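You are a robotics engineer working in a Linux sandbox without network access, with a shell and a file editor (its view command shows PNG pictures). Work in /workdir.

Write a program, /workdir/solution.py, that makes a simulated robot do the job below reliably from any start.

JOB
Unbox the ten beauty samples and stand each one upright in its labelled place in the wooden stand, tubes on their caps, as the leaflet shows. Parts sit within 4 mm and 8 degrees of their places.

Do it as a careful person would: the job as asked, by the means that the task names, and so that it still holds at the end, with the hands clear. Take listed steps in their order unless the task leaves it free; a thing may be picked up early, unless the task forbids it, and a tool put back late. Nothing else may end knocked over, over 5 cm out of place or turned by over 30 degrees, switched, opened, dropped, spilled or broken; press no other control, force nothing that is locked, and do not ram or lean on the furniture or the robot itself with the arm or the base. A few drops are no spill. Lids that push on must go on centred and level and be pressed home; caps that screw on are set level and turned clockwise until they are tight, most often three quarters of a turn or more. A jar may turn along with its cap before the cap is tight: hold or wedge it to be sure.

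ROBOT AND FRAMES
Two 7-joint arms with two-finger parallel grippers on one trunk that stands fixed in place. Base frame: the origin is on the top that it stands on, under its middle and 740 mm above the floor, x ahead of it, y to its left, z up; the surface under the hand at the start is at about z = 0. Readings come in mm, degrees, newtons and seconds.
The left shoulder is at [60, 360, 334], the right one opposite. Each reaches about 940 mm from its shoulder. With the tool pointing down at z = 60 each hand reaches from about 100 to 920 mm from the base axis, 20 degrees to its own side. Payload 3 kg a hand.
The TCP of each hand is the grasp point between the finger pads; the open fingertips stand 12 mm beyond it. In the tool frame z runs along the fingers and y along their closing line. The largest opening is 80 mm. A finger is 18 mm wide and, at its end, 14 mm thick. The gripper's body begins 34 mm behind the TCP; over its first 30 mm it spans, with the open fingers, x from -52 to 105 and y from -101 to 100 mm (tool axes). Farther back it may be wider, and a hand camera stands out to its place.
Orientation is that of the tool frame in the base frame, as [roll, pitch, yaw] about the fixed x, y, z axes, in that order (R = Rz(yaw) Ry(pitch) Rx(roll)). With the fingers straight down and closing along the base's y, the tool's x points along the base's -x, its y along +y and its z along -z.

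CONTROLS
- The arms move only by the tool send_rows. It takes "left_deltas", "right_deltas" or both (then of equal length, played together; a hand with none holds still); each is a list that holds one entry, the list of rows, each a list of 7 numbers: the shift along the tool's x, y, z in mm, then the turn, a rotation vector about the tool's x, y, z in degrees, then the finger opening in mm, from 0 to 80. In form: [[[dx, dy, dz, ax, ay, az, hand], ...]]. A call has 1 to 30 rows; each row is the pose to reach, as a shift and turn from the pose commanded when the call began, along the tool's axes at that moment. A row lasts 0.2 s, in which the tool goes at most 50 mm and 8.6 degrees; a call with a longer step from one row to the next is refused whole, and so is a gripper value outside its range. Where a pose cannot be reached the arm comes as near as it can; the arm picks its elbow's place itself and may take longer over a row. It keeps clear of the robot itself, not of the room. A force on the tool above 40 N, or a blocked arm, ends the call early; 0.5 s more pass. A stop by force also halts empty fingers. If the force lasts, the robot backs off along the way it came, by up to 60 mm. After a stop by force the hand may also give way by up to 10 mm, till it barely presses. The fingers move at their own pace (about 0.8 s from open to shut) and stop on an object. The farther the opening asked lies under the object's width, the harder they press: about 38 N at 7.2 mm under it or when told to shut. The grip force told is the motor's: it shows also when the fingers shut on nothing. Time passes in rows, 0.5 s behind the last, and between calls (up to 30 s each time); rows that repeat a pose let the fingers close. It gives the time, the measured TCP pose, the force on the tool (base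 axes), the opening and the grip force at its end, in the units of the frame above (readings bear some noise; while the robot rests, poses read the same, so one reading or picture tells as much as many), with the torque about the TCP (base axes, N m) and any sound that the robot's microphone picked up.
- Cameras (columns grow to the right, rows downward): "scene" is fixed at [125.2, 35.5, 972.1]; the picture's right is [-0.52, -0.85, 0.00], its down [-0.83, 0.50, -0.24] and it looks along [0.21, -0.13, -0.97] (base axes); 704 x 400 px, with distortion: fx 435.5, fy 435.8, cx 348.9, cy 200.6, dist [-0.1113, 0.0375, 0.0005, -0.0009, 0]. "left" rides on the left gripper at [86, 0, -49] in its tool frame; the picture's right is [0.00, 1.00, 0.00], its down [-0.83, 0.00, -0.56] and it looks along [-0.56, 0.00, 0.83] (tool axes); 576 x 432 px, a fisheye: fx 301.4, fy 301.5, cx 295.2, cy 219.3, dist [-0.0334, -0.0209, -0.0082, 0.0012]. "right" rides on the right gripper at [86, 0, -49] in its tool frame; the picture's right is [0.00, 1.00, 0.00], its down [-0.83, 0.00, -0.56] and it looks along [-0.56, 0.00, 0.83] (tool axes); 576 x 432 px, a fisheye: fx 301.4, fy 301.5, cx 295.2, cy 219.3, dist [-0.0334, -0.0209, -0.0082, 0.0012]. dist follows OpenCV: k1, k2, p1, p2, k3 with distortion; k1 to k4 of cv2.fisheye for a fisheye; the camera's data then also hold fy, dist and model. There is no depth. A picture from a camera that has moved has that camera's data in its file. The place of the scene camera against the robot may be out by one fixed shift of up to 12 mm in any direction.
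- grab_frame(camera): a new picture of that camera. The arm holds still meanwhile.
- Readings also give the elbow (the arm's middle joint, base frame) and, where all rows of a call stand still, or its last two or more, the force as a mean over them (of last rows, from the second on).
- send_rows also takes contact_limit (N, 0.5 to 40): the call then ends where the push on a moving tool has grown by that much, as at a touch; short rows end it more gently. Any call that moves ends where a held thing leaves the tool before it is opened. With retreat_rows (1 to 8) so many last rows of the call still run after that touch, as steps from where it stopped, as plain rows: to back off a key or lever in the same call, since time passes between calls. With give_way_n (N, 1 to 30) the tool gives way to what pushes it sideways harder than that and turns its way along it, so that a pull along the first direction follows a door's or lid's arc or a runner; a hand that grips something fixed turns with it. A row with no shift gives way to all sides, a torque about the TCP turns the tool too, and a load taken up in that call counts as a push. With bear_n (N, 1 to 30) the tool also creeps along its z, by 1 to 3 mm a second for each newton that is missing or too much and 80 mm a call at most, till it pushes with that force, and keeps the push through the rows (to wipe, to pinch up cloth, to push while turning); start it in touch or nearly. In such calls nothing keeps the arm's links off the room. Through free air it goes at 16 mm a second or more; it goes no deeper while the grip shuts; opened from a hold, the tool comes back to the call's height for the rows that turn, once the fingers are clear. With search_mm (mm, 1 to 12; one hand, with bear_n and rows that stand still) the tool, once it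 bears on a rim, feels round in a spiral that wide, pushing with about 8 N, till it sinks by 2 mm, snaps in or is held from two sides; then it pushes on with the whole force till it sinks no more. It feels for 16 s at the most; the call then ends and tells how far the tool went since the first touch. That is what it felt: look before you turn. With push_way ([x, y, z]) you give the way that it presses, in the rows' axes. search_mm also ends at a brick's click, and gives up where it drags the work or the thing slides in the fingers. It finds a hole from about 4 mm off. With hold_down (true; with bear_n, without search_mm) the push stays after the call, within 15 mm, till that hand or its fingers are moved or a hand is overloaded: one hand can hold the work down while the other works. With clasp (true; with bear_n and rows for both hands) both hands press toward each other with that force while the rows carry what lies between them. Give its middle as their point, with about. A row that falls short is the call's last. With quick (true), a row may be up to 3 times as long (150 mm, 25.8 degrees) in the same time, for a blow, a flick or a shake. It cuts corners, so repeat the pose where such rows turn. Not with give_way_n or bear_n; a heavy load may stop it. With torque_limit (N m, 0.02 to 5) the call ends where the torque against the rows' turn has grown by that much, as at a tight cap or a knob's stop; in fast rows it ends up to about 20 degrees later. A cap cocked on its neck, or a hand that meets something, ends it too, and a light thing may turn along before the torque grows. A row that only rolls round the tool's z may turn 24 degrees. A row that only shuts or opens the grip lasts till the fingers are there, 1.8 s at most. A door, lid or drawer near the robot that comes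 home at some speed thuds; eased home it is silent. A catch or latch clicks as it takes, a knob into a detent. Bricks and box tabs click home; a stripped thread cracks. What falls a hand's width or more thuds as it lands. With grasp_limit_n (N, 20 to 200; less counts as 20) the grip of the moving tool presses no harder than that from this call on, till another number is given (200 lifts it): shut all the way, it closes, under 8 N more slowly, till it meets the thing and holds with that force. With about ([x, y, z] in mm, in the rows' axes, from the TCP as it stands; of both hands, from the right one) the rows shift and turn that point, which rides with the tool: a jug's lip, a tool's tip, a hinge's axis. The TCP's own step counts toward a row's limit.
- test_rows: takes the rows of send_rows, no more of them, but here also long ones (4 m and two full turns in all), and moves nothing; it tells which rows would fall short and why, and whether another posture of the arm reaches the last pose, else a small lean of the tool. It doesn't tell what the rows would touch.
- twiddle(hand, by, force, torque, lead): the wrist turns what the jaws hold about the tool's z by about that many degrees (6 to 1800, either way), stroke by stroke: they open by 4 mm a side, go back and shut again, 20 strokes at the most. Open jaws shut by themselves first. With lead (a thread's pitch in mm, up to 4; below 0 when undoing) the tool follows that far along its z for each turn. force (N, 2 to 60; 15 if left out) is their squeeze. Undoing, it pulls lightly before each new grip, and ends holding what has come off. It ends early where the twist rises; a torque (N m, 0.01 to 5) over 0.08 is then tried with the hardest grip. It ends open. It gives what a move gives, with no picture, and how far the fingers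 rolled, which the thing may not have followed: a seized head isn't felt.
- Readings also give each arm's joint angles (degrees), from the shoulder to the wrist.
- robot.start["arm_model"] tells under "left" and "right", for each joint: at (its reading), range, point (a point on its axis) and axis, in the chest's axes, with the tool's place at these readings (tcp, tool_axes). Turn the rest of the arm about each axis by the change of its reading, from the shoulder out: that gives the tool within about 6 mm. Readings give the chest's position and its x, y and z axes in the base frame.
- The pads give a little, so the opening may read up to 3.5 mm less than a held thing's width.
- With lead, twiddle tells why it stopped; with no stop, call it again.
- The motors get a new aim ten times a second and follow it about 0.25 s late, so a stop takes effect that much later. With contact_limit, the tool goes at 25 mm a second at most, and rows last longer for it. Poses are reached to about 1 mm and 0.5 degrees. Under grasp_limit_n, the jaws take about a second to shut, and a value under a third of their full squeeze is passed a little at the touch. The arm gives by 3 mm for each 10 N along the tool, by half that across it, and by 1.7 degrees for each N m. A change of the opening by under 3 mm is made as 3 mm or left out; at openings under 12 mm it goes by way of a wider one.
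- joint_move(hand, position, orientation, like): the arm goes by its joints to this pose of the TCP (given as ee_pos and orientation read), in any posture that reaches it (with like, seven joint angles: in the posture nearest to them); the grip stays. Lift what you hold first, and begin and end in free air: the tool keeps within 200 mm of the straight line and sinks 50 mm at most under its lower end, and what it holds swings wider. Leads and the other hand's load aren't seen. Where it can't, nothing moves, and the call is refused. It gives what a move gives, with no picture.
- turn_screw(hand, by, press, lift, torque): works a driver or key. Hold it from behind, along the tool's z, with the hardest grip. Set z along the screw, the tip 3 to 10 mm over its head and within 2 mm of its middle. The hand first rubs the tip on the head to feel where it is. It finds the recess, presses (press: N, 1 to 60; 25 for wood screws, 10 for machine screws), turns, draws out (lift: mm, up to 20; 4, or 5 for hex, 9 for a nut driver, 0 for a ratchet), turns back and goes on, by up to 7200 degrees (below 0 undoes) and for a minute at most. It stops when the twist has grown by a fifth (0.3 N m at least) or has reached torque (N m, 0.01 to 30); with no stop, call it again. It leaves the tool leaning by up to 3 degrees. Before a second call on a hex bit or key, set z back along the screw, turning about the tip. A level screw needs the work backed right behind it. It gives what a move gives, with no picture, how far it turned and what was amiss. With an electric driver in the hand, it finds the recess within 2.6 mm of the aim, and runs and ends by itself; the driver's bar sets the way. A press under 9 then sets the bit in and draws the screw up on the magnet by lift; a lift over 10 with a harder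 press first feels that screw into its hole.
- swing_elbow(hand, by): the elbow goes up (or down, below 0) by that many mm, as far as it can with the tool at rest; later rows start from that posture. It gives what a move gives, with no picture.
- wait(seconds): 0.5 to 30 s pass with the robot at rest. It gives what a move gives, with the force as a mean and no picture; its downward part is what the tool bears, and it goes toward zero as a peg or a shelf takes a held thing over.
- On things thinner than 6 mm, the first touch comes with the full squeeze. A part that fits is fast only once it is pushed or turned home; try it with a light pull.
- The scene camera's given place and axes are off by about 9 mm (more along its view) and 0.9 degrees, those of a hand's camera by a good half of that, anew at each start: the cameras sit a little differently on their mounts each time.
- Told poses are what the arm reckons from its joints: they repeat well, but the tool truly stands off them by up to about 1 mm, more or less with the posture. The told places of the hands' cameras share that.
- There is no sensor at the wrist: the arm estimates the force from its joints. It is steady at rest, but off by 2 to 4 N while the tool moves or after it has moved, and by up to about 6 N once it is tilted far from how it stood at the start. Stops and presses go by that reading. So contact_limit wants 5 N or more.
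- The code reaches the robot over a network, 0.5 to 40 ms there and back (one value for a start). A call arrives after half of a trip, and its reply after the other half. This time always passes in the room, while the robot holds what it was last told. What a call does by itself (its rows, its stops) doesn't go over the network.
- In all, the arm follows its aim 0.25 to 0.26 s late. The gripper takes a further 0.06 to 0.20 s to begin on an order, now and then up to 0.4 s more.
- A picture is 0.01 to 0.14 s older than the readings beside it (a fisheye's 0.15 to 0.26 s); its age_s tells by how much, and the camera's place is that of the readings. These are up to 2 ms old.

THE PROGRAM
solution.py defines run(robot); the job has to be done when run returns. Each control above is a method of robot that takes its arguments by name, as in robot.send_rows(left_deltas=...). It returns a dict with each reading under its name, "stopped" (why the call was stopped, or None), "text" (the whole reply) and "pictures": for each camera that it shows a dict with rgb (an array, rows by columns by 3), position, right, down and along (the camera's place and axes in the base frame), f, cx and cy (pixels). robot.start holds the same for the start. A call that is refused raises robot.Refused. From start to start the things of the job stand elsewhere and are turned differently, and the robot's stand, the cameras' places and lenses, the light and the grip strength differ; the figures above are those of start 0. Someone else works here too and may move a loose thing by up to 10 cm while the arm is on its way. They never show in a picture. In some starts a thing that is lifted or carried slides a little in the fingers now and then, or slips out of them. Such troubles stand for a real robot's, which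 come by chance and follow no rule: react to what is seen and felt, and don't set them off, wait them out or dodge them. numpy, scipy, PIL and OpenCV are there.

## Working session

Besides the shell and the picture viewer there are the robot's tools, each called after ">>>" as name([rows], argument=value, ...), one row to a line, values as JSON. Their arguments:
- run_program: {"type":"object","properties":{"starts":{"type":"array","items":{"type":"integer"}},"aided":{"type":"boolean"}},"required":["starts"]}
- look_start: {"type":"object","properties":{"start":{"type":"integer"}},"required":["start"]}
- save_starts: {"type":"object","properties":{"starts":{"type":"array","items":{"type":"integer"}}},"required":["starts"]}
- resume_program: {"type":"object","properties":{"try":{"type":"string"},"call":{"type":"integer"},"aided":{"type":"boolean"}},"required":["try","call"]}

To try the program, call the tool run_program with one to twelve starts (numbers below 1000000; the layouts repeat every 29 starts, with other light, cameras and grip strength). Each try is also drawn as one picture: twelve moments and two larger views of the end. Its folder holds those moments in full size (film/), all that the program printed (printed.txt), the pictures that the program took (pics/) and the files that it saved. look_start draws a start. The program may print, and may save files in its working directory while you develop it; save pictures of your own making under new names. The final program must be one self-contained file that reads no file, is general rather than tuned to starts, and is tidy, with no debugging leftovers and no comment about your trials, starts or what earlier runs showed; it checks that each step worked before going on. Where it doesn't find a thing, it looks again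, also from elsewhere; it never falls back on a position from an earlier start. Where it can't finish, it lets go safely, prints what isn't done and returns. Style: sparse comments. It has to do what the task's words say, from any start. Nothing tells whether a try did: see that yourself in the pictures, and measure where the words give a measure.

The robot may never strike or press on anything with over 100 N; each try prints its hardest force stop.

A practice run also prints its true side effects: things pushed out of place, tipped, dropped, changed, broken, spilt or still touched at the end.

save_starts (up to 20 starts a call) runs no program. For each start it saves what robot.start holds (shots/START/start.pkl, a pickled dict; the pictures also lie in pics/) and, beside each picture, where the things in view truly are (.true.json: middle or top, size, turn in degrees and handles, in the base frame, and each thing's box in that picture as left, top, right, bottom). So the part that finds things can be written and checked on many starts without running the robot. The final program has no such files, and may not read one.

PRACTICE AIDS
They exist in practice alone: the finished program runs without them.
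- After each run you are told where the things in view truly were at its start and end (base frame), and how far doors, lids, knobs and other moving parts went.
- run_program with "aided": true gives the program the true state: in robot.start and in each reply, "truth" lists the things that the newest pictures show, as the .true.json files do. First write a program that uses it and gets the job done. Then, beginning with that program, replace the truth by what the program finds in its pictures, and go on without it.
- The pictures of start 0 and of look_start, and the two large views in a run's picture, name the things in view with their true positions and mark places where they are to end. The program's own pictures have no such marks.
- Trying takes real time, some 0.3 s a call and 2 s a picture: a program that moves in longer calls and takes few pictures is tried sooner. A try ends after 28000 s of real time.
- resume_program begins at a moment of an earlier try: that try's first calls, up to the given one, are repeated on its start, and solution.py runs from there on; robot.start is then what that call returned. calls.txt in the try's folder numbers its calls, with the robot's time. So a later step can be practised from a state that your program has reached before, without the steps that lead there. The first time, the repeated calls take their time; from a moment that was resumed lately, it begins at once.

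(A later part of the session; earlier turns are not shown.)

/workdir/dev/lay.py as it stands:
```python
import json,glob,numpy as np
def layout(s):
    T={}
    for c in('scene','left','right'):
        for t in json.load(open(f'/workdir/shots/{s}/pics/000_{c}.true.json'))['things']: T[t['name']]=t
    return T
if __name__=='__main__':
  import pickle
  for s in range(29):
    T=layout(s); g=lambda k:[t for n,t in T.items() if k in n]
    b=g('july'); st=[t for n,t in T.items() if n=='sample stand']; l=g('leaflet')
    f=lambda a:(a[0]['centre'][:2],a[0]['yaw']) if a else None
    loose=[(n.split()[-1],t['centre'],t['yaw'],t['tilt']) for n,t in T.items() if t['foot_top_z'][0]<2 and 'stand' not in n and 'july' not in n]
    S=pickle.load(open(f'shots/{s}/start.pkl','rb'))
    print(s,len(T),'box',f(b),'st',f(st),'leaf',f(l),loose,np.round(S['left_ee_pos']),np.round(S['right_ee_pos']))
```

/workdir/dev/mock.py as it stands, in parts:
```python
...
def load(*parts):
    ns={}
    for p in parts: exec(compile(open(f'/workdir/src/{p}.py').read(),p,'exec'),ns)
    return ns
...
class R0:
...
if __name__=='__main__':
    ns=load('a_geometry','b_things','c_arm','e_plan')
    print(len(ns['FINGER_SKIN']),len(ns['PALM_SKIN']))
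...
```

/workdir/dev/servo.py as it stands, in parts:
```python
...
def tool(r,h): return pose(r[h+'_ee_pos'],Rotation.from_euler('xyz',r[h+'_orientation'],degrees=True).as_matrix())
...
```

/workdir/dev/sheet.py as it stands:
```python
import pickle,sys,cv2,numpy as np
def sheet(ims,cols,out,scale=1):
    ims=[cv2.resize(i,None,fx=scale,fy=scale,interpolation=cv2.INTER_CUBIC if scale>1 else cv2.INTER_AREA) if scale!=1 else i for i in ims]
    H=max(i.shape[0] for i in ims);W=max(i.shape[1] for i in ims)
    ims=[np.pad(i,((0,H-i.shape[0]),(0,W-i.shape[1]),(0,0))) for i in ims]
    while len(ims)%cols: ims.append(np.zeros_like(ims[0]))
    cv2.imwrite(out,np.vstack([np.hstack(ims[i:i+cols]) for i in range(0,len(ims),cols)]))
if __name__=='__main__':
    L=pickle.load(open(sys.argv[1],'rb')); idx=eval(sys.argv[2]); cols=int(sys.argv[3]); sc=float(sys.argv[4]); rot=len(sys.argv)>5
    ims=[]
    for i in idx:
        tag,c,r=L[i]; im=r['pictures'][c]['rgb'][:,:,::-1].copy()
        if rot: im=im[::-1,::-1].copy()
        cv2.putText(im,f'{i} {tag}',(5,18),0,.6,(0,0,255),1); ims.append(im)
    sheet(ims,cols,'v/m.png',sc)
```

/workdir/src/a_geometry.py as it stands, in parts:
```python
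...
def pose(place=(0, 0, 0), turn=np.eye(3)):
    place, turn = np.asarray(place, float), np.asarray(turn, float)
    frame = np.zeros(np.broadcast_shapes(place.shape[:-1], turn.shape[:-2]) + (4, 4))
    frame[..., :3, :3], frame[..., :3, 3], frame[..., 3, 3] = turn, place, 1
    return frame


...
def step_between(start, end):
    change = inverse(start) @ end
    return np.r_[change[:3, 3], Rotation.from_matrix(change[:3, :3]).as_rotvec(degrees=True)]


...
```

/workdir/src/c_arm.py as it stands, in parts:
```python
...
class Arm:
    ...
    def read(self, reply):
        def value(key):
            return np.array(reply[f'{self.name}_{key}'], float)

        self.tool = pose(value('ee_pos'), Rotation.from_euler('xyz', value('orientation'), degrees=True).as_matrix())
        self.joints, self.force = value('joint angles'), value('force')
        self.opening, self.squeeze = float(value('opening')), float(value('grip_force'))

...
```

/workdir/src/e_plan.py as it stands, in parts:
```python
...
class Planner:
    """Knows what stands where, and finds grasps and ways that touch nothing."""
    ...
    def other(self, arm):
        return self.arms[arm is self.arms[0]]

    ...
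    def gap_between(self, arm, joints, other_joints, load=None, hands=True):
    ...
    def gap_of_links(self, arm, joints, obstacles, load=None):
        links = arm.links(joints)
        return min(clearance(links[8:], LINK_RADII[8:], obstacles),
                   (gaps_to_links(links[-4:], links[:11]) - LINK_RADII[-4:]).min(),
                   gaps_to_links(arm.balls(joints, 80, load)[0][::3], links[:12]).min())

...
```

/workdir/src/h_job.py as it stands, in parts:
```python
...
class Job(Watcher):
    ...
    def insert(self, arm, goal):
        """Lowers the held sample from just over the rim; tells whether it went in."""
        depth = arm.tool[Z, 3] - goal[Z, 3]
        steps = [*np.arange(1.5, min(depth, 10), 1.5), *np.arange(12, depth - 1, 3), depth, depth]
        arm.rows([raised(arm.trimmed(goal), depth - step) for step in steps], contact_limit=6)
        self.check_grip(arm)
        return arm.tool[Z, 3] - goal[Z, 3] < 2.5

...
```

```bash
cd /workdir; cat > dev/tr.sh <<'E'
# usage: tr.sh run from to
awk -v a=$2 -v b=$3 '($1+0>=a && $1+0<=b) {on=1} ($1+0>b) {on=0} on' runs/$1/trace.txt | sed -e 's/<bring//; s/rows<//; s/glide<//; s/swing<travel<//; s/the commanded pose.*//; s/REFUSED joint_move.*like/REFUSED/; s/  */ /g; s/\(\.[0-9]\)[0-9]*/\1/g; s/the force on the tool changed by as much as was asked/CONTACT/' | cut -c1-${4:-190}
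E
bash dev/tr.sh 012_start15 255 282; echo; grep -v REFUSED runs/012_start20/printed.txt | cut -c1-200 | head -24; bash dev/tr.sh 012_start20 268 290
```

```text
255 PIC 60 pre lip balm snap<sight<take
256 t406.6 send l go<take p[330.2 58.1 90.6] q[ 31 7 16 155 -6 18 86] F[1.5, 1.5, 0.5] op43.0 
257 t409.0 send l go<take p[331.6 58.1 51.2] q[ 34 15 11 153 -14 12 91] F[-2.2, 1.9, 1.6] op43.0 
258 t410.4 send l set_fingers<grip<take p[331.6 58.1 51.3] q[ 34 15 11 153 -14 12 91] F[-2.3, 1.6, 2.1] op33.1 
259 t412.8 send l rise<take p[331. 57.6 201.6] q[ 31 -12 18 154 6 38 77] F[-0.7, 0.3, -1.6] op33.1 
260 PIC 61 lifted lip balm snap<align<check_hold<take
261 t415.4 join r arrive<put p[ 500.3 -359.8 364.8] q[ 0 -20 0 135 0 65 -45] F[0.1, 0.6, -1.1] op79.7 dq0
262 t417.5 join l arrive<put p[ 305. -158.6 229.6] q[ 59 15 6 114 -2 59 91] F[0.9, 2.2, 0.5] op33.1 dq1
263 t419.8 join l arrive<put p[ 275.6 -387.3 201.2] q[ 71 53 5 57 -4 71 105] F[-0.1, 2.8, -0.5] op33.1 dq1
264 PIC 62 hover lip balm snap<align<put
265 t421.9 send l go<put p[ 277.3 -387.1 78.5] q[ 67 62 11 59 -11 60 108] F[-0.7, 0.7, -0.5] op33.1 
266 PIC 63 hover lip balm snap<align<put
267 t423.1 send l go<put p[ 277.3 -387.3 68.1] q[ 67 64 11 58 -11 59 108] F[0.1, 0.8, 1.3] op33.1 
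268 t425.3 send l insert<put p[ 277.4 -387.5 60.4] q[ 68 64 11 58 -11 59 108] F[-0.8, -0.5, 2.2] op33.1 stopped in row 8 (left hand): CONTACT; 
269 t426.3 send l go<put p[ 278.3 -387.6 78.5] q[ 68 63 11 58 -11 60 108] F[-0.3, 2.0, -0.3] op33.1 
270 PIC 64 hover lip balm snap<align<put
271 t427.6 send l go<put p[ 278.9 -388.8 68.1] q[ 68 64 10 56 -11 60 108] F[-0.6, 0.6, 0.2] op33.1 
272 t429.7 send l insert<put p[ 277.9 -388.8 61.9] q[ 68 65 10 56 -11 60 108] F[0.4, 1.1, -0.3] op33.1 stopped in row 7 (left hand): CONTACT; 
273 t430.6 send l go<put p[ 279.1 -388.7 78.1] q[ 68 63 10 57 -11 61 108] F[-0.6, -0.8, -1.2] op33.1 
274 PIC 65 hover lip balm snap<align<put
275 t431.8 send l go<put p[ 279.4 -388.5 68.3] q[ 68 64 10 57 -11 60 108] F[-1.1, 1.1, 0.6] op33.1 
276 t434.0 send l insert<put p[ 277.7 -388.5 60.6] q[ 68 65 10 56 -11 60 108] F[-1.1, -0.9, -1.9] op33.1 stopped in row 8 (left hand): CONTACT; 
277 t434.9 send l go<put p[ 279.7 -388.7 78.4] q[ 68 63 11 57 -11 60 107] F[0.6, 0.5, -1.3] op33.1 
278 PIC 66 hover lip balm snap<align<put
279 t436.1 send l go<put p[ 279.9 -388.7 68.8] q[ 68 64 10 57 -11 60 107] F[-0.2, 1.3, 1.7] op33.1 
280 t438.3 send l insert<put p[ 279.2 -388.6 61. ] q[ 68 65 10 57 -11 59 107] F[-1.5, 2.3, 1.3] op33.1 stopped in row 8 (left hand): CONTACT; 
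281 t439.2 send l set_fingers<recover p[ 279.2 -388.5 60.9] q[ 68 65 10 57 -11 59 107] F[-1.4, 1.7, 0.7] op42.0 
282 t441.4 send l rise<recover p[ 278.8 -388.9 177.1] q[ 68 55 11 58 -9 68 107] F[0.9, 1.5, -0.1] op42.0 
REFUSED': [-55.0, -20.0, 0.0, 135.0, 0.0, 65.0, -45.0]}
REFUSED': [-42.0, -22.1, 7.6, 144.9, -6.4, 69.4, -41.8]}
REFUSED': [-44.9, -21.9, -12.6, 132.7, -17.0, 64.8, -28.6]}
REFUSED': [-16.1, -14.5, 16.3, 144.8, 7.1, 58.4, -34.3]}

  after large sachet [2.  0.5 0. ] 3 -90.0
  meet [[420.2  36.1 330.8]] [[420.0, 36.0, 330.0]]
  meet [[420.4  32.7 327.1]] [[421.0, 32.0, 326.0]]
   lifted  serum carton [ -7.3   2.4 -25.2] 126 -101.0 248
  meet [[418.9  39.4 299.7]] [[420.0, 39.0, 299.0]]
266 t398.9 send l rows<insert<put<bring p[ 326.2 -293.1   90. ] q[ 59  45  11  88 -10  47  74] F[1.6, 0.8, 0.8] op31.0 stopped in row 6 (left hand): the force on the tool changed by as much as was ask
270 t403.1 send l rows<insert<put<bring p[ 326.2 -293.    89.4] q[ 59  46  11  88 -10  48  74] F[0.1, -0.2, -0.4] op31.0 stopped in row 7 (left hand): the force on the tool changed by as much as was a
274 t407.4 send l rows<insert<put<bring p[ 326.5 -292.3   89.5] q[ 59  45  11  88 -10  47  73] F[0.4, 0.9, 0.8] op31.0 stopped in row 6 (left hand): the force on the tool changed by as much as was ask
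278 t411.6 send l rows<insert<put<bring p[ 325.8 -293.5   89.5] q[ 59  45  11  89 -10  47  74] F[1.0, 0.4, 0.2] op31.0 stopped in row 7 (left hand): the force on the tool changed by as much as was ask
serum carton: the serum carton did not go in
HOLDING
MOVED serum carton [419.  11. 276.] [338.0, -294.0, 50.0] -91.0 71 287
  search [([338.0, -294.0, 50.0], -91.0, 71, [28.0, 72.0])]
  search [([338.0, -294.0, 50.0], -91.0, 71, [28.0, 72.0])]
serum carton: the right arm did not get there
HOLDING
303 t458.4 send r rows<set_fingers<recover p[ 310.2 -293.4  185.5] q[ -22  -24   31  162 -155  -22 -192] F[-0.1, 0.5, -1.2] op40.0  {'heard': 'thud'}
MOVED serum carton [ 303. -293.   38.] [333.0, -297.0, 49.0] -91.0 72 308
  search [([333.0, -297.0, 49.0], -91.0, 72, [28.0, 70.0])]
  search [([333.0, -297.0, 49.0], -91.0, 72, [28.0, 70.0])]
serum carton: the right arm did not get there
HOLDING
325 t499.5 send r rows<set_fingers<recover p[434.3 -68.4 386.1] q[ -14  -28   34  142 -108  -21 -170] F[0.7, 0.1, -1.1] op40.0  {'heard': 'thud, thud'}
MOVED serum carton [ 297. -296.   37.] [511.0, -134.0, 10.0] 180.0 90 330
268 PIC 67 hover serum carton snap<align<put
269 t401.2 send l go<put p[ 326. -292.1 93.8] q[ 59 45 11 88 -10 48 74] F[1.3, 0.8, 0.3] op31.0 
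270 t403.1 send l insert<put p[ 326.2 -293. 89.4] q[ 59 46 11 88 -10 48 74] F[0.1, -0.2, -0.4] op31.0 stopped in row 7 (left hand): CONTACT; 
271 t404.1 send l go<put p[ 325.1 -292.4 103.8] q[ 59 44 11 89 -10 48 73] F[1.3, 1.3, -1.7] op31.0 
272 PIC 68 hover serum carton snap<align<put
273 t405.5 send l go<put p[ 325.1 -292.4 93.9] q[ 59 45 11 89 -10 48 73] F[1.5, 0.6, -0.9] op31.0 
274 t407.4 send l insert<put p[ 326.5 -292.3 89.5] q[ 59 45 11 88 -10 47 73] F[0.4, 0.9, 0.8] op31.0 stopped in row 6 (left hand): CONTACT; 
275 t408.3 send l go<put p[ 325.4 -292.8 103.3] q[ 59 44 11 89 -10 48 73] F[1.6, 1.5, -1.5] op31.0 
276 PIC 69 hover serum carton snap<align<put
277 t409.7 send l go<put p[ 325.5 -292.8 93.6] q[ 59 45 11 89 -10 47 74] F[0.9, 1.5, -1.0] op31.0 
278 t411.6 send l insert<put p[ 325.8 -293.5 89.5] q[ 59 45 11 89 -10 47 74] F[1.0, 0.4, 0.2] op31.0 stopped in row 7 (left hand): CONTACT; 
279 t412.5 send r set_fingers<recover p[ 433.3 -360. 689.3] q[ 0 -46 0 120 0 68 -45] F[0.6, 0.1, -1.8] op49.6 
280 t413.5 send l set_fingers<recover p[ 325.8 -293. 89.4] q[ 59 45 11 89 -10 47 74] F[1.3, 0.0, -1.4] op40.0 
281 t415.4 send l rise<recover p[ 325.5 -292.5 177.2] q[58 37 12 89 -8 55 73] F[1.2, 0.9, -2.5] op40.0 
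282 t417.9 join r park<recover p[ 312.5 -720.8 365. ] q[-56 -20 1 135 0 65 -45] F[-0.6, -0.1, -0.9] op49.6 dq2
283 t421.3 join l park<recover p[630.7 280.1 292.3] q[ 0 5 8 119 -1 52 12] F[1.2, 0.6, -0.7] op40.0 dq2
284 t423.6 join l park<recover p[311. 720. 365.2] q[-56 -20 1 135 1 65 -46] F[0.7, 0.8, -0.6] op40.0 dq1
285 t426.6 join r face<recover p[ 321.4 -199.8 288.4] q[ 23 -33 5 156 10 71 22] F[-0.9, -0.1, -0.7] op49.6 dq0
286 t427.9 send r recover p[ 321.1 -199.6 288.2] q[ 23 -34 5 156 10 71 22] F[-0.9, 0.1, -0.7] op79.7 
287 PIC 70 search snap<recover
288 t430.2 join l face<recover p[443.6 415.3 325.7] q[-14 -24 4 143 6 67 -9] F[0.8, 0.5, -0.3] op40.0 dq1
289 t432.8 join l face<recover p[321.4 150.6 288.4] q[ 26 -28 8 151 12 69 27] F[0.9, -0.5, -0.8] op40.0 dq1
290 t434.2 send l recover p[321.4 150.7 288.3] q[ 26 -28 8 152 12 69 27] F[0.8, -0.5, -0.9] op80.0 
```

```bash
cd /workdir; for s in 28 27 15; do echo == $s; grep -v "REFUSED\|search" runs/012_start$s/printed.txt | cut -c1-170 | head -14; done; cat > /tmp/d.py <<'E'
import sys,pickle,re; sys.path.insert(0,'dev')
from mock import *
np.set_printoptions(precision=0,suppress=True,linewidth=200)
ns=load('a_geometry','b_things','c_arm','e_plan'); globals().update(ns)
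rows=[]
for run in ('012_start28','012_start15','012_start27','012_start20','011_start15','011_start28'):
    J=Planner(R0(2)); st,calls=pickle.load(open(f'runs/{run}/calls.pkl','rb')); C={c[0]:c for c in calls}; last=st; A={a.name:a for a in J.arms}
    def gaps(a,q0,q1):
        o=J.other(a); a.asked=a.opening;o.asked=o.opening
        g=[J.gap_between(a,q,o.joints) for q in np.linspace(q0,q1,8)]; s=[J.gap_of_links(a,q,[]) for q in np.linspace(q0,q1,8)]
        return g[0],g[-1],min(g),min(s)
    for line in open(f'runs/{run}/trace.txt'):
        if line.startswith('REFUSED'):
            kw=eval(line[line.index('{'):]); ok=False
        else:
            n=int(line.split()[0])
            if n not in C: continue
            kw=C[n][2]; ok=True
        if 'like' in kw:
            for a in J.arms: a.read(last)
            a=A[kw['hand']]; rows.append((ok,run,kw['hand'],*gaps(a,a.joints,np.array(kw['like'])),a.joints,np.array(kw['like'])))
        if ok: last=C[n][3]
seen=set()
for r in sorted(rows,key=lambda r:r[5]):
    k=(r[0],r[1],round(r[5]/3))
    if k in seen: continue
    seen.add(k)
    if not r[0] or r[5]<48: print('ok ' if r[0] else 'REF',r[1][-2:],r[2][0],np.array(r[3:7]),r[7],r[8])
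E
python3 /tmp/d.py
```

```text
== 28
68 t88.5 send r rows<insert<put<bring p[356.7 -21.1 134.5] q[ 19   6  29 146  -3  31 -40] F[0.4, 0.6, 1.6] op5.2 stopped in row 5 (right hand): the force on the tool chan
mask tube: the right arm did not get there
mask tube: the right arm did not get there
mask tube: the right arm did not get there
mask tube: the right arm did not get there
  meet [[420.7  32.4 327.1]] [[421.0, 32.0, 326.0]]
   hover  hand cream [-0.3 -0.1 -1.6] 1 -90.0 201
203 t320.8 send l rows<insert<put<bring p[276.3   3.8  94.5] q[ 34   8  22 153  -9  19  65] F[0.1, -1.0, -1.0] op29.7 stopped in row 6 (left hand): the force on the tool 
  meet [[420.6  29.  324.2]] [[421.0, 28.0, 323.0]]
   hover  serum carton [-0.4  0.5 -1.5] 0 -90.0 312
real 326 cpu 50 calls 320 pics 71 t 516.1
== 27
63 t76.3 send r rows<insert<put<bring p[356.3 -71.5 134.3] q[ 45   0  -1 153   3  29 -49] F[-1.8, 0.7, -0.4] op5.4 stopped in row 4 (right hand): the force on the tool ch
118 t163.1 send r rows<rise<take<bring p[210.4 264.8  85.8] q[ 60  39  15 101  12  48  63] F[-0.1, 0.9, -1.0] op0.0 stopped in row 5 (right hand): the held thing left the
mask tube: the mask tube left the fingers
  meet [[420.3  37.2 330.3]] [[420.0, 38.0, 329.0]]
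  after mask tube [-1.5  0.7  0.5] 0 -90.0
  meet [[420.1  32.5 327. ]] [[420.0, 33.0, 327.0]]
  meet [[420.2  24.1 320.8]] [[420.0, 25.0, 321.0]]
lip balm: no free way for the right arm
HOLDING
lip balm: the left arm did not get there
HOLDING
299 t481.7 send l rows<set_fingers<recover p[ 229.7 -168.6  214.6] q[ 72  22   5 105 -16  77 -42] F[-0.3, 0.7, -1.0] op41.7  {'heard': 'thud'}
Traceback (most recent call last):
  File "solution.py", line 964, in bring
== 15
  after small sachet [1. 0. 0.] 3 -90.0
  meet [[435.3 -32.9 331. ]] [[435.0, -33.0, 331.0]]
   hover  mask tube [-0.7 -1.4 -1.6] 0 -89.0 131
  meet [[420.6  32.1 327. ]] [[420.0, 32.0, 327.0]]
lip balm: no free way for the right arm
HOLDING
241 t377.2 send r rows<set_fingers<recover p[334.7  60.7 206.6] q[ 19  -1  38 144  -9  26  30] F[0.0, -1.1, -1.4] op41.8  {'heard': 'thud'}
MOVED lip balm [334.  60.   4.] [331.0, 58.0, 34.0] -87.0 19 247
   hover  lip balm [-1.6  0.2 -0.2] 19 -91.0 264
268 t425.3 send l rows<insert<put<bring p[ 277.4 -387.5   60.4] q[ 68  64  11  58 -11  59 108] F[-0.8, -0.5, 2.2] op33.1 stopped in row 8 (left hand): the force on the to
272 t429.7 send l rows<insert<put<bring p[ 277.9 -388.8   61.9] q[ 68  65  10  56 -11  60 108] F[0.4, 1.1, -0.3] op33.1 stopped in row 7 (left hand): the force on the too
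276 t434.0 send l rows<insert<put<bring p[ 277.7 -388.5   60.6] q[ 68  65  10  56 -11  60 108] F[-1.1, -0.9, -1.9] op33.1 stopped in row 8 (left hand): the force on the t
280 t438.3 send l rows<insert<put<bring p[ 279.2 -388.6   61. ] q[ 68  65  10  57 -11  59 107] F[-1.5, 2.3, 1.3] op33.1 stopped in row 8 (left hand): the force on the too
lip balm: the lip balm did not go in
REF 15 r [ 28. -26. -26.  40.] [  0. -20.  -0. 135.   0.  65. -45.] [-55. -20.   0. 135.   0.  65. -45.]
REF 15 r [ 28. -19. -19.  40.] [  0. -20.  -0. 135.   0.  65. -45.] [-45. -22. -13. 133. -17.  65. -29.]
REF 27 r [37.  9.  9. 40.] [ -0. -20.   0. 135.   0.  65. -45.] [-55. -20.   0. 135.   0.  65. -45.]
REF 15 r [28. 10. 10. 40.] [  0. -20.  -0. 135.   0.  65. -45.] [-16. -15.  16. 145.   7.  58. -34.]
REF 15 r [37. 10. 10. 40.] [  0. -20.  -0. 135.  -0.  65. -45.] [-44. -36.   9. 138.  -0.  69. -40.]
REF 15 r [36. 12. 11. 40.] [  0. -20.  -0. 135.   0.  65. -45.] [-55. -20.   0. 135.   0.  65. -45.]
REF 15 r [29. 13. 11. 40.] [ -8. -17.  -5. 133.  -6.  60. -34.] [-55. -20.   0. 135.   0.  65. -45.]
REF 15 r [37. 15. 15. 40.] [  0. -20.  -0. 135.  -0.  65. -45.] [-27. -19.  -4. 139.  -3.  65. -37.]
REF 27 r [37. 15. 15. 40.] [ -0. -20.   0. 135.   0.  65. -45.] [-33. -19.   9. 137. -11.  64. -46.]
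ok  28 r [15. 80. 15. 40.] [54. 42. 22. 83. 14. 67. 65.] [ 49. -23.   1. 148. -12.  85.  70.]
REF 15 r [29. 17. 17. 40.] [ -8. -17.  -5. 133.  -6.  60. -34.] [-24. -12.  -6. 157.  17.  54. -32.]
REF 15 r [36. 17. 17. 40.] [  0. -20.  -0. 135.   0.  65. -45.] [-22. -18.  -2. 123. -13.  66. -52.]
REF 28 r [411.  18.  18.  40.] [ 23. -33.   5. 155.  10.  71.  22.] [59. 40. 16. 84.  9. 64. 68.]
REF 27 l [349.  18.  18.  40.] [ 27. -16.   6. 154.  -6.  65. -15.] [ 68.  29.  10.  96. -28.  69. -50.]
REF 15 r [36. 22. 22. 40.] [  0. -20.  -0. 135.   0.  65. -45.] [-15. -22.  -4. 146. -12.  64. -41.]
REF 27 r [37. 23. 23. 40.] [ -0. -20.   0. 135.   0.  65. -45.] [-21. -16.   3. 128.   2.  72. -61.]
ok  15 l [24. 80. 24. 40.] [64. 42. 12. 80. -9. 59. 77.] [-25.  15.  84. 154. -66.  97.  71.]
ok  27 r [361.  26.  26.  40.] [ 23. -33.   5. 155.  10.  71.  22.] [ 60.  29.  15. 101.  13.  57.  65.]
ok  15 l [36. 80. 26. 40.] [ 60.  35.  14.  93. -10.  54.  53.] [ 23.   5.  10. 116. -14.  68.  22.]
REF 27 r [37. 26. 26. 40.] [ -0. -20.   0. 135.   0.  65. -45.] [-18. -25.  -4. 126.  -4.  58. -32.]
ok  15 r [37. 29. 29. 40.] [  0. -20.  -0. 135.  -0.  65. -45.] [ -7. -17.  -6. 133.  -6.  61. -34.]
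ok  27 l [44. 31. 31. 40.] [ 44.  -0.  23. 116. -12.  55. -50.] [ 64.  23.  14. 108. -14.  70. -40.]
ok  15 l [80. 41. 31. 40.] [  52.    8.   12.  124.   -2.   48. -129.] [63. 39. 13. 77. -9. 65. 78.]
ok  27 r [32. 80. 32. 40.] [ 50.  17.  19. 114.  -2.  50. 100.] [ 53.  32.  11.  85.  -6.  64. -25.]
ok  15 l [72. 33. 33. 40.] [ 59.  15.   6. 114.  -2.  59.  91.] [ 72.  53.   3.  57.  -3.  70. 105.]
ok  20 l [39. 80. 33. 40.] [ 65.  33.   8.  94. -29.  66. -53.] [ 27.   0.   4. 116. -15.  63. -51.]
ok  28 r [ 35. 327.  35.  40.] [ 27. -22.   7. 144.  52.  46. -90.] [  0. -20.   0. 135.   0.  65. -45.]
ok  15 l [ 36. 380.  36.  40.] [ 37. -25.   5. 147.  25.  32. -41.] [ -9. -22.   3. 141.  13.  48. -43.]
ok  27 r [ 36. 443.  36.  40.] [ 39. -20.  -2. 140.  33.  46. -73.] [-30. -20.   0. 135.   0.  65. -45.]
ok  20 l [378.  42.  37.  40.] [ 52. -24. -25. 165. -57.  36. -78.] [ 67.  31.   5.  93. -27.  68. -55.]
ok  15 r [58. 37. 37. 40.] [  0. -20.   0. 135.   0.  65. -45.] [-55. -20.   0. 135.   0.  65. -45.]
ok  28 r [ 39. 459.  39.  40.] [ 52.  17.  17. 113.  -3.  54.  40.] [  9.   0.   9. 129.  -2.  59.   1.]
ok  15 l [39. 69. 39. 40.] [ 56.  26.  15. 108.  -9.  41.   0.] [58. 57. 13. 51.  8. 89. 50.]
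ok  28 r [327.  39.  39.  40.] [ 22. -25.  24. 163.  16.  50.   3.] [ 54.  17.  15. 113.  -2.  54.  40.]
ok  15 l [70. 39. 39. 40.] [53. 50. 17. 65.  9. 77. 62.] [ 56.  26.  14. 108.  -9.  41.   0.]
ok  20 r [73. 39. 39. 40.] [ -0. -46.   0. 120.   0.  68. -45.] [-55. -20.   0. 135.   0.  65. -45.]
ok  15 l [ 41. 350.  41.  40.] [ 58.  28.  13. 105.  -8.  48. 106.] [ 34. -23.   7. 160.   4.  42.  12.]
ok  15 l [41. 80. 41. 40.] [ 59.  51.  12.  68.  -3.  53. -37.] [ -7.  44.  79.  95. -36.  61.  29.]
ok  27 r [ 41. 390.  41.  40.] [ 28. -22.   6. 144.  52.  46. -90.] [-13. -21.   3. 139.  26.  55. -67.]
ok  28 r [ 42. 390.  42.  40.] [ 28. -21.   6. 144.  52.  46. -90.] [-14. -21.   3. 139.  26.  56. -68.]
ok  20 r [ 42. 390.  42.  40.] [ 28. -21.   6. 144.  52.  46. -90.] [-13. -21.   3. 139.  26.  55. -68.]
ok  27 l [349.  45.  45.  40.] [ 27. -16.   6. 154.  -6.  65. -15.] [ 55.  -0.  13. 116. -12.  55. -50.]
ok  20 r [ 45. 397.  45.  40.] [ 29. -21.   5. 144.  52.  45. -90.] [-13. -21.   2. 139.  26.  55. -67.]
ok  15 l [ 46. 305.  46.  40.] [ 58.  51.  14.  67.  -4.  54. -42.] [  1.  -1.  39. 103.   4.  65. -91.]
ok  28 r [80. 46. 46. 40.] [53. 34. -2. 82. 22. 54. 76.] [62. 41.  7. 86.  8. 62. 66.]
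ok  28 l [327.  59.  47.  40.] [ 36. -20.  -4. 148.  67.  44.  74.] [ 56.  23.  16. 105.  -7.  54.  75.]
REF 27 r [75. 80. 63. 40.] [ 52.  19.  13. 116. -17.  36.  43.] [ 92.  -7. -17. 162. 117. -16. -91.]
REF 20 r [435.  80.  80.  40.] [ -22.  -24.   31.  162. -155.  -22. -192.] [  27.   -3.   25.  152.  -17.   21. -135.]
REF 20 r [401. 322. 322.  40.] [ -13.  -28.   34.  142. -108.  -21. -170.] [  27.  -10.   14.  144.    7.   24. -127.]
REF 20 r [435. 367. 367.  40.] [ -22.  -24.   31.  162. -155.  -22. -192.] [   2.  -34.   25.  144.  -28.    9. -120.]
REF 20 r [401. 384. 369.  40.] [ -13.  -28.   34.  142. -108.  -21. -170.] [   6.  -21.   24.  143.  -23.    8. -133.]
REF 20 r [401. 403. 390.  40.] [ -13.  -28.   34.  142. -108.  -21. -170.] [  -1.  -30.   25.  154.  -46.   -7. -146.]
REF 20 r [435. 423. 418.  40.] [ -22.  -24.   31.  162. -155.  -22. -192.] [   3.  -19.   21.  152.  -47.    8. -144.]
REF 20 r [431. 427. 423.  40.] [ -24.  -25.   31.  163. -154.  -23. -194.] [   2.  -19.   22.  153.  -47.    7. -145.]
REF 20 r [435. 460. 435.  40.] [ -22.  -24.   31.  162. -155.  -22. -192.] [ -14.  -21.   19.  143.  -62.    2. -151.]
```

```bash
cd /workdir; python3 - <<'E'
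import pickle
L=pickle.load(open(f'runs/012_start20/log.pkl','rb')); print([(i,t,c[0]) for i,(t,c,r) in enumerate(L) if 49<i<72])
E
bash dev/tr.sh 012_start20 243 248; python3 dev/sheet.py runs/012_start20/log.pkl "[51,53,55,56,58,59,60,61,63]" 3 1 r
```

```text
[(50, 'after scent vial', 'l'), (51, 'pre lipstick', 'l'), (52, 'lifted lipstick', 'l'), (53, 'hover lipstick', 'l'), (54, 'hover lipstick', 'l'), (55, 'after lipstick', 'l'), (56, 'pre lip balm', 'l'), (57, 'lifted lip balm', 'l'), (58, 'hover lip balm', 'l'), (59, 'hover lip balm', 'l'), (60, 'after lip balm', 'l'), (61, 'pre serum carton', 'r'), (62, 'lifted serum carton', 'r'), (63, 'give serum carton', 'r'), (64, 'meet serum carton', 'l'), (65, 'hover serum carton', 'l'), (66, 'hover serum carton', 'l'), (67, 'hover serum carton', 'l'), (68, 'hover serum carton', 'l'), (69, 'hover serum carton', 'l'), (70, 'search', 'r'), (71, 'search', 'l')]
243 PIC 61 pre serum carton snap<sight<take
244 t364.0 send r go<take p[269.3 192.6 80.2] q[ 59 30 10 118 -10 32 88] F[-0.3, -0.6, -1.3] op40.6 
245 t366.5 send r go<take p[268.8 193. 40.2] q[ 60 35 9 117 -11 28 89] F[-0.5, -0.6, -0.4] op40.6 
246 t367.5 send r set_fingers<grip<take p[268.8 193. 40.1] q[ 60 35 9 117 -11 28 89] F[-0.4, -0.5, -0.3] op31.0 
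247 t369.6 send r rise<take p[268.4 192.2 181.1] q[ 57 19 12 118 -6 44 86] F[-0.6, 0.3, -1.3] op31.0 
248 PIC 62 lifted serum carton snap<align<check_hold<take
```

View /workdir/v/m.png

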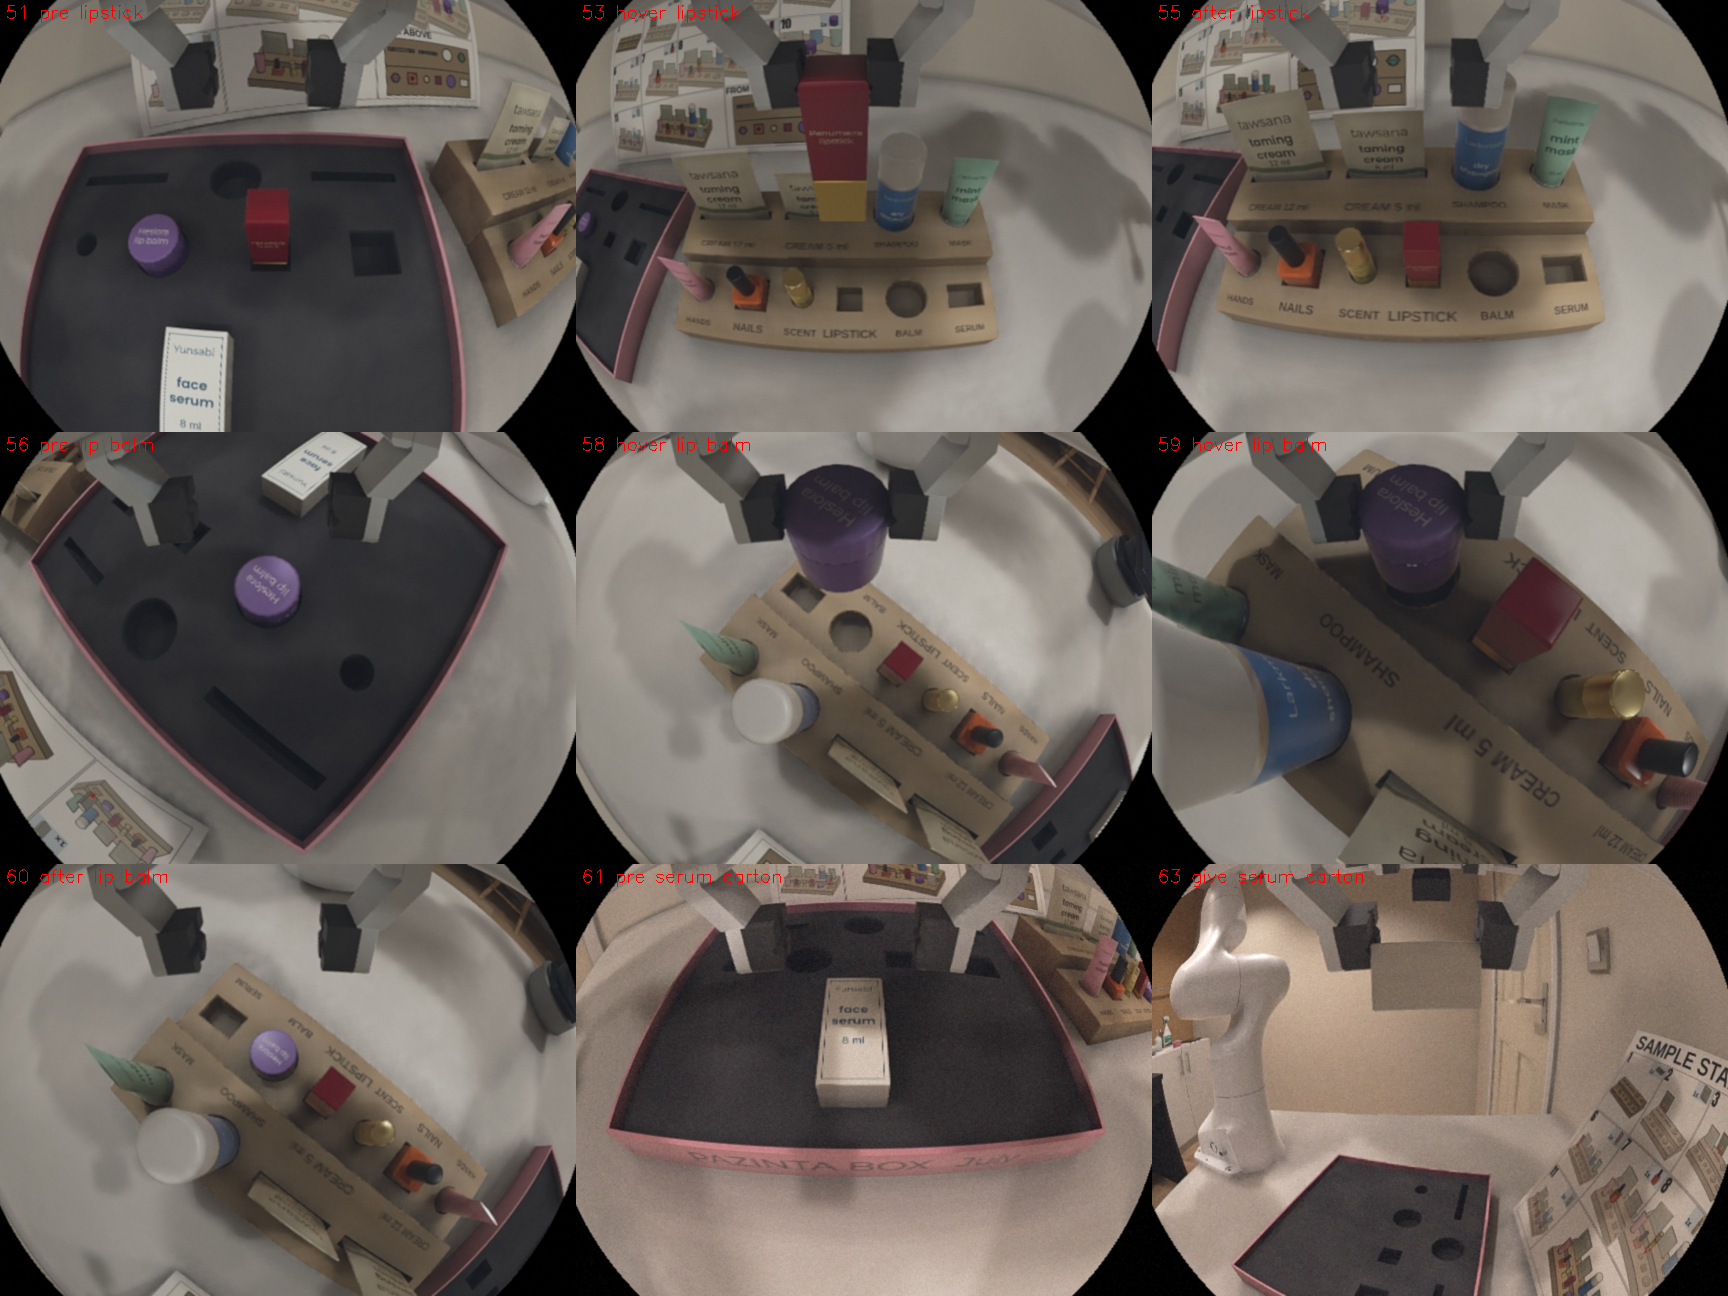

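```bash
cd /workdir; python3 - <<'E'
import pickle,numpy as np,sys
sys.path.insert(0,'dev')
from mock import *
np.set_printoptions(precision=3,suppress=True,linewidth=200)
ns=load('a_geometry','b_things','c_arm'); globals().update(ns)
L=pickle.load(open('runs/012_start20/log.pkl','rb'))
print({k:v for k,v in L[5][2]['pictures'][L[5][1]].items() if k!='rgb'}, [k for k in L[5][2]])
out=[]
for t,c,r in L:
    p=r['pictures'][c]; a=Arm(R0(2),c); a.read(r['state'])
    cam=pose(p['position'],Rotation.from_matrix(np.array([p['right'],p['down'],p['along']]).T).as_matrix())
    if c=='left': out.append(step_between(a.tool,cam))
out=np.array(out); print(out.mean(0),out.std(0),abs(out-out.mean(0)).max(0))
for t in L[10][2]['truth']+L[4][2]['truth']: print(t['name'],t['size'])
E
cat dev/ba0.py | head -50
```

```text
{'position': array([302.5, -79.4, 255.3]), 'right': array([ 0.866,  0.501, -0.001]), 'down': array([ 0.453, -0.783,  0.426]), 'along': array([ 0.213, -0.369, -0.905]), 'f': 301.4, 'cx': 295.2, 'cy': 219.3, 'fy': 301.5, 'dist': array([-0.033, -0.021, -0.008,  0.001]), 'model': 'fisheye', 'age_s': 0.195} ['stopped', 'taken', 'truth', 'pictures', 'state', 'extra', 'call']
[ 85.706  -0.398 -47.765 -26.777 -26.773  86.993] [0.613 0.63  0.226 0.044 0.059 0.033] [1.228 1.335 0.55  0.128 0.172 0.074]
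large taming cream sachet [75.0, 8.0, 100.0]
small taming cream sachet [60.0, 6.0, 80.0]
dry shampoo can [35.0, 35.0, 106.0]
mint mask tube [39.0, 27.0, 95.0]
mini hand cream tube [32.0, 22.0, 85.0]
square polish bottle [28.0, 28.0, 68.0]
scent vial [17.0, 17.0, 64.0]
square lipstick [20.0, 20.0, 70.0]
lip balm pot [34.0, 34.0, 38.0]
serum carton [32.0, 20.0, 75.0]
open july box [290.0, 256.0, 34.0]
sample stand leaflet [420.0, 193.0, 265.0]
sample stand [300.0, 150.0, 46.0]
large taming cream sachet [75.0, 8.0, 100.0]
small taming cream sachet [60.0, 6.0, 80.0]
dry shampoo can [35.0, 35.0, 106.0]
mint mask tube [39.0, 27.0, 95.0]
mini hand cream tube [32.0, 22.0, 85.0]
square polish bottle [28.0, 28.0, 68.0]
scent vial [17.0, 17.0, 64.0]
square lipstick [20.0, 20.0, 70.0]
lip balm pot [34.0, 34.0, 38.0]
serum carton [32.0, 20.0, 75.0]
sample stand [300.0, 150.0, 46.0]
sample stand leaflet [420.0, 193.0, 265.0]
open july box [290.0, 256.0, 34.0]
from cam import *
from scipy.optimize import least_squares
Vs,L=load('../runs/004_start2/log.pkl')
use=[0,1,2,3,4,5,6,7]
H0=np.array([[45,98.5,9,80],[45,12,8,65],[45,-58.5,38,38],[45,-119,29.5,29.5],[-30,123.5,24.5,24.5],[-30,71.5,30.5,30.5],[-30,24,20,20],[-30,-18.5,22.5,22.5],[-30,-67.5,36.5,36.5],[-30,-123,22.5,34.5]])
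rnd=[0,0,1,1,1,0,1,0,1,0]
def model(H,z):
    P=[];T=[]
    for i,(x,y,a,b) in enumerate(H):
        zz=z[0] if i<4 else z[1]
        if rnd[i]:
            t=np.arange(24)*np.pi/12; n=np.c_[np.cos(t),np.sin(t),0*t]; P.append(n*[a/2,b/2,0]+[x,y,zz]); T.append(n)
        else:
            for sx,sy in((1,0),(-1,0),(0,1),(0,-1)):
                m=int(max(3,(H0[i,3] if sx else H0[i,2])/4)); t=np.linspace(-.38,.38,m)
                P.append(np.c_[x+sx*a/2+abs(sy)*t*a,y+sy*b/2+abs(sx)*t*b,0*t+zz]); T.append(np.tile([sx,sy,0],(m,1)))
    t=np.linspace(-1,1,12)
    for sy in(1,-1):
        P.append(np.c_[37+30*t,0*t+sy*150,0*t+z[0]]);T.append(np.tile([0,-sy,0],(12,1)))
        P.append(np.c_[-40+28*t,0*t+sy*150,0*t+z[1]]);T.append(np.tile([0,-sy,0],(12,1)))
    P.append(np.c_[75+0*t,140*t,0*t+z[0]]);T.append(np.tile([-1,0,0],(12,1)))
    return np.vstack(P),np.vstack(T).astype(float)
def unpack(x): return x[:6],x[6:9],x[9:49].reshape(10,4),x[49:51],x[51:54],x[54:].reshape(-1,6)
def pts(x):
    d,s,H,z,k,pv=unpack(x); P,T=model(H,z); R=Rot.from_euler('z',s[2],degrees=True).as_matrix(); P=P@R.T+[356+s[0],-220+s[1],0]; T=T@R.T
    out=[]
    for j,i in enumerate(use):
        v=Vs[i]; v.set(d+pv[j]); v.fs=1+k[0]/100; v.dc=k[1:]; out.append((v.proj(P),v.proj(P+.1*np.cross(T,[0,0,1])),v.proj(P+.1*T)))
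    return out
x=np.r_[np.zeros(9),H0.ravel(),46,28,0,0,0,np.zeros(6*len(use))]
for it,rad in enumerate((7,5,3,2,2)):
    M=[]
    for i,(u,ut,un) in zip(use,pts(x)):
        v=Vs[i]; t=ut-u; n=np.c_[t[:,1],-t[:,0]]; n/=np.linalg.norm(n,axis=1)[:,None]; n*=np.sign(((un-u)*n).sum(1))[:,None]
        s=np.arange(-rad-1,rad+1.01,.25); ch=cv2.GaussianBlur(v.im[...,0]-.6*v.im[...,2],(0,0),.6)
        pr=v.samp(u[:,None]+s[None,:,None]*n[:,None],ch); g=pr[:,4:]-pr[:,:-4]; ss=s[2:-2]
        k=np.clip(g.argmax(1),1,g.shape[1]-2); a,b,c=[g[np.arange(len(g)),k+o] for o in(-1,0,1)]
        off=ss[k]+.25*np.clip(.5*(a-c)/(a-2*b+c-1e-6),-1,1); ok=(b>4)&(u[:,0]>5)&(u[:,0]<570)&(u[:,1]>5)&(u[:,1]<290)&(abs(off)<rad)
        M.append((u+off[:,None]*n,n,ok))
    def res(x):
        d,s,H,z,k,pv=unpack(x)
        r=[(((u-m)*n).sum(1))[ok]/.3 for (u,_,_),(m,n,ok) in zip(pts(x),M)]
        return np.concatenate(r+[(pv/[.3,.3,.3,.05,.05,.05]).ravel(),d/[5,5,5,.5,.5,.5],k/[.5,2,2],(H-H0).ravel()/(.1 if it<2 else 10),(z-[46,28])/[.05,3]])
    o=least_squares(res,x,loss='soft_l1'); x=o.x; print(it,np.median(abs(o.fun))*.3)
np.set_printoptions(precision=2,suppress=True)
for a in unpack(x): print(a)
```

```bash
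cd /workdir; python3 - <<'E'
import pickle,numpy as np,sys
sys.path.insert(0,'dev')
from mock import *
np.set_printoptions(precision=3,suppress=True,linewidth=200)
ns=load('a_geometry','b_things','c_arm'); globals().update(ns)
for run in('012_start20','012_start27','012_start28'):
  L=pickle.load(open(f'runs/{run}/log.pkl','rb'))
  for cam in('left','right'):
    A=[];b=[];rr=[];tags=[]
    for t,c,r in L:
        if c!=cam: continue
        p=r['pictures'][c]; a=Arm(R0(2),c); a.read(r['state'])
        A.append(np.c_[a.tool[:3,:3],np.eye(3)]); b.append(p['position']-a.tool[:3,3]); tags.append(t)
        rr.append(step_between(a.tool,pose(p['position'],Rotation.from_matrix(np.array([p['right'],p['down'],p['along']]).T).as_matrix()))[3:])
    A=np.vstack(A);b=np.concatenate(b); x=np.linalg.lstsq(A,b,rcond=None)[0]; e=(A@x-b).reshape(-1,3)
    print(run,cam,x,e.std(0),abs(e).max(0),np.mean(rr,0),np.std(rr,0))
print(repr(p['right'].tolist()),p['position'].tolist())
for s in (2,15,20,27):
    S=R0(s).start
    for c in('left','right'):
        a=Arm(R0(s),c);p=S['pictures'][c]; print(s,c,step_between(a.tool,pose(p['position'],Rotation.from_matrix(np.array([p['right'],p['down'],p['along']]).T).as_matrix())),p['f'],p['cx'],p['cy'])
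E
```

```text
012_start20 left [ 86.001  -0.003 -48.765  -0.333  -0.899  -1.036] [0.163 0.144 0.172] [0.444 0.444 0.472] [-26.777 -26.773  86.993] [0.044 0.059 0.033]
012_start20 right [ 86.019  -0.09  -49.002  -0.858   0.267   0.085] [0.2   0.154 0.168] [0.511 0.278 0.514] [-26.783 -26.737  87.019] [0.048 0.034 0.036]
012_start27 left [ 85.971  -0.039 -49.086   0.581  -0.426  -1.136] [0.136 0.147 0.174] [0.29  0.323 0.4  ] [-26.812 -26.779  87.001] [0.036 0.032 0.031]
012_start27 right [ 85.898  -0.054 -48.907  -0.372  -0.682   0.139] [0.145 0.182 0.197] [0.379 0.381 0.666] [-26.821 -26.777  87.011] [0.032 0.043 0.026]
012_start28 left [ 85.932   0.002 -49.047   0.508  -0.531  -1.055] [0.125 0.199 0.154] [0.315 0.5   0.308] [-26.811 -26.773  87.099] [0.049 0.036 0.028]
012_start28 right [ 86.06   -0.008 -48.911  -0.289  -0.618   0.141] [0.139 0.135 0.157] [0.303 0.392 0.451] [-26.816 -26.779  87.106] [0.038 0.039 0.028]
[-1.0, 0.0015, 0.0031] [419.8, -93.0, 294.3]
2 left [ 85.     -0.416 -47.901 -26.768 -26.84   87.07 ] 301.4 295.2 219.3
2 right [ 86.501  -0.835 -48.999 -26.857 -26.833  87.102] 301.4 295.2 219.3
15 left [ 85.8    -0.9   -48.    -26.769 -26.85   87.056] 301.4 295.2 219.3
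15 right [ 86.7    -0.2   -49.2   -26.758 -26.805  87.032] 301.4 295.2 219.3
20 left [ 86.5    -0.8   -47.7   -26.807 -26.74   87.005] 301.4 295.2 219.3
20 right [ 86.785   0.1   -48.849 -26.84  -26.75   86.97 ] 301.4 295.2 219.3
27 left [ 85.5    -0.6   -47.7   -26.825 -26.749  87.018] 301.4 295.2 219.3
27 right [ 86.3    -0.7   -48.8   -26.825 -26.783  86.975] 301.4 295.2 219.3
```

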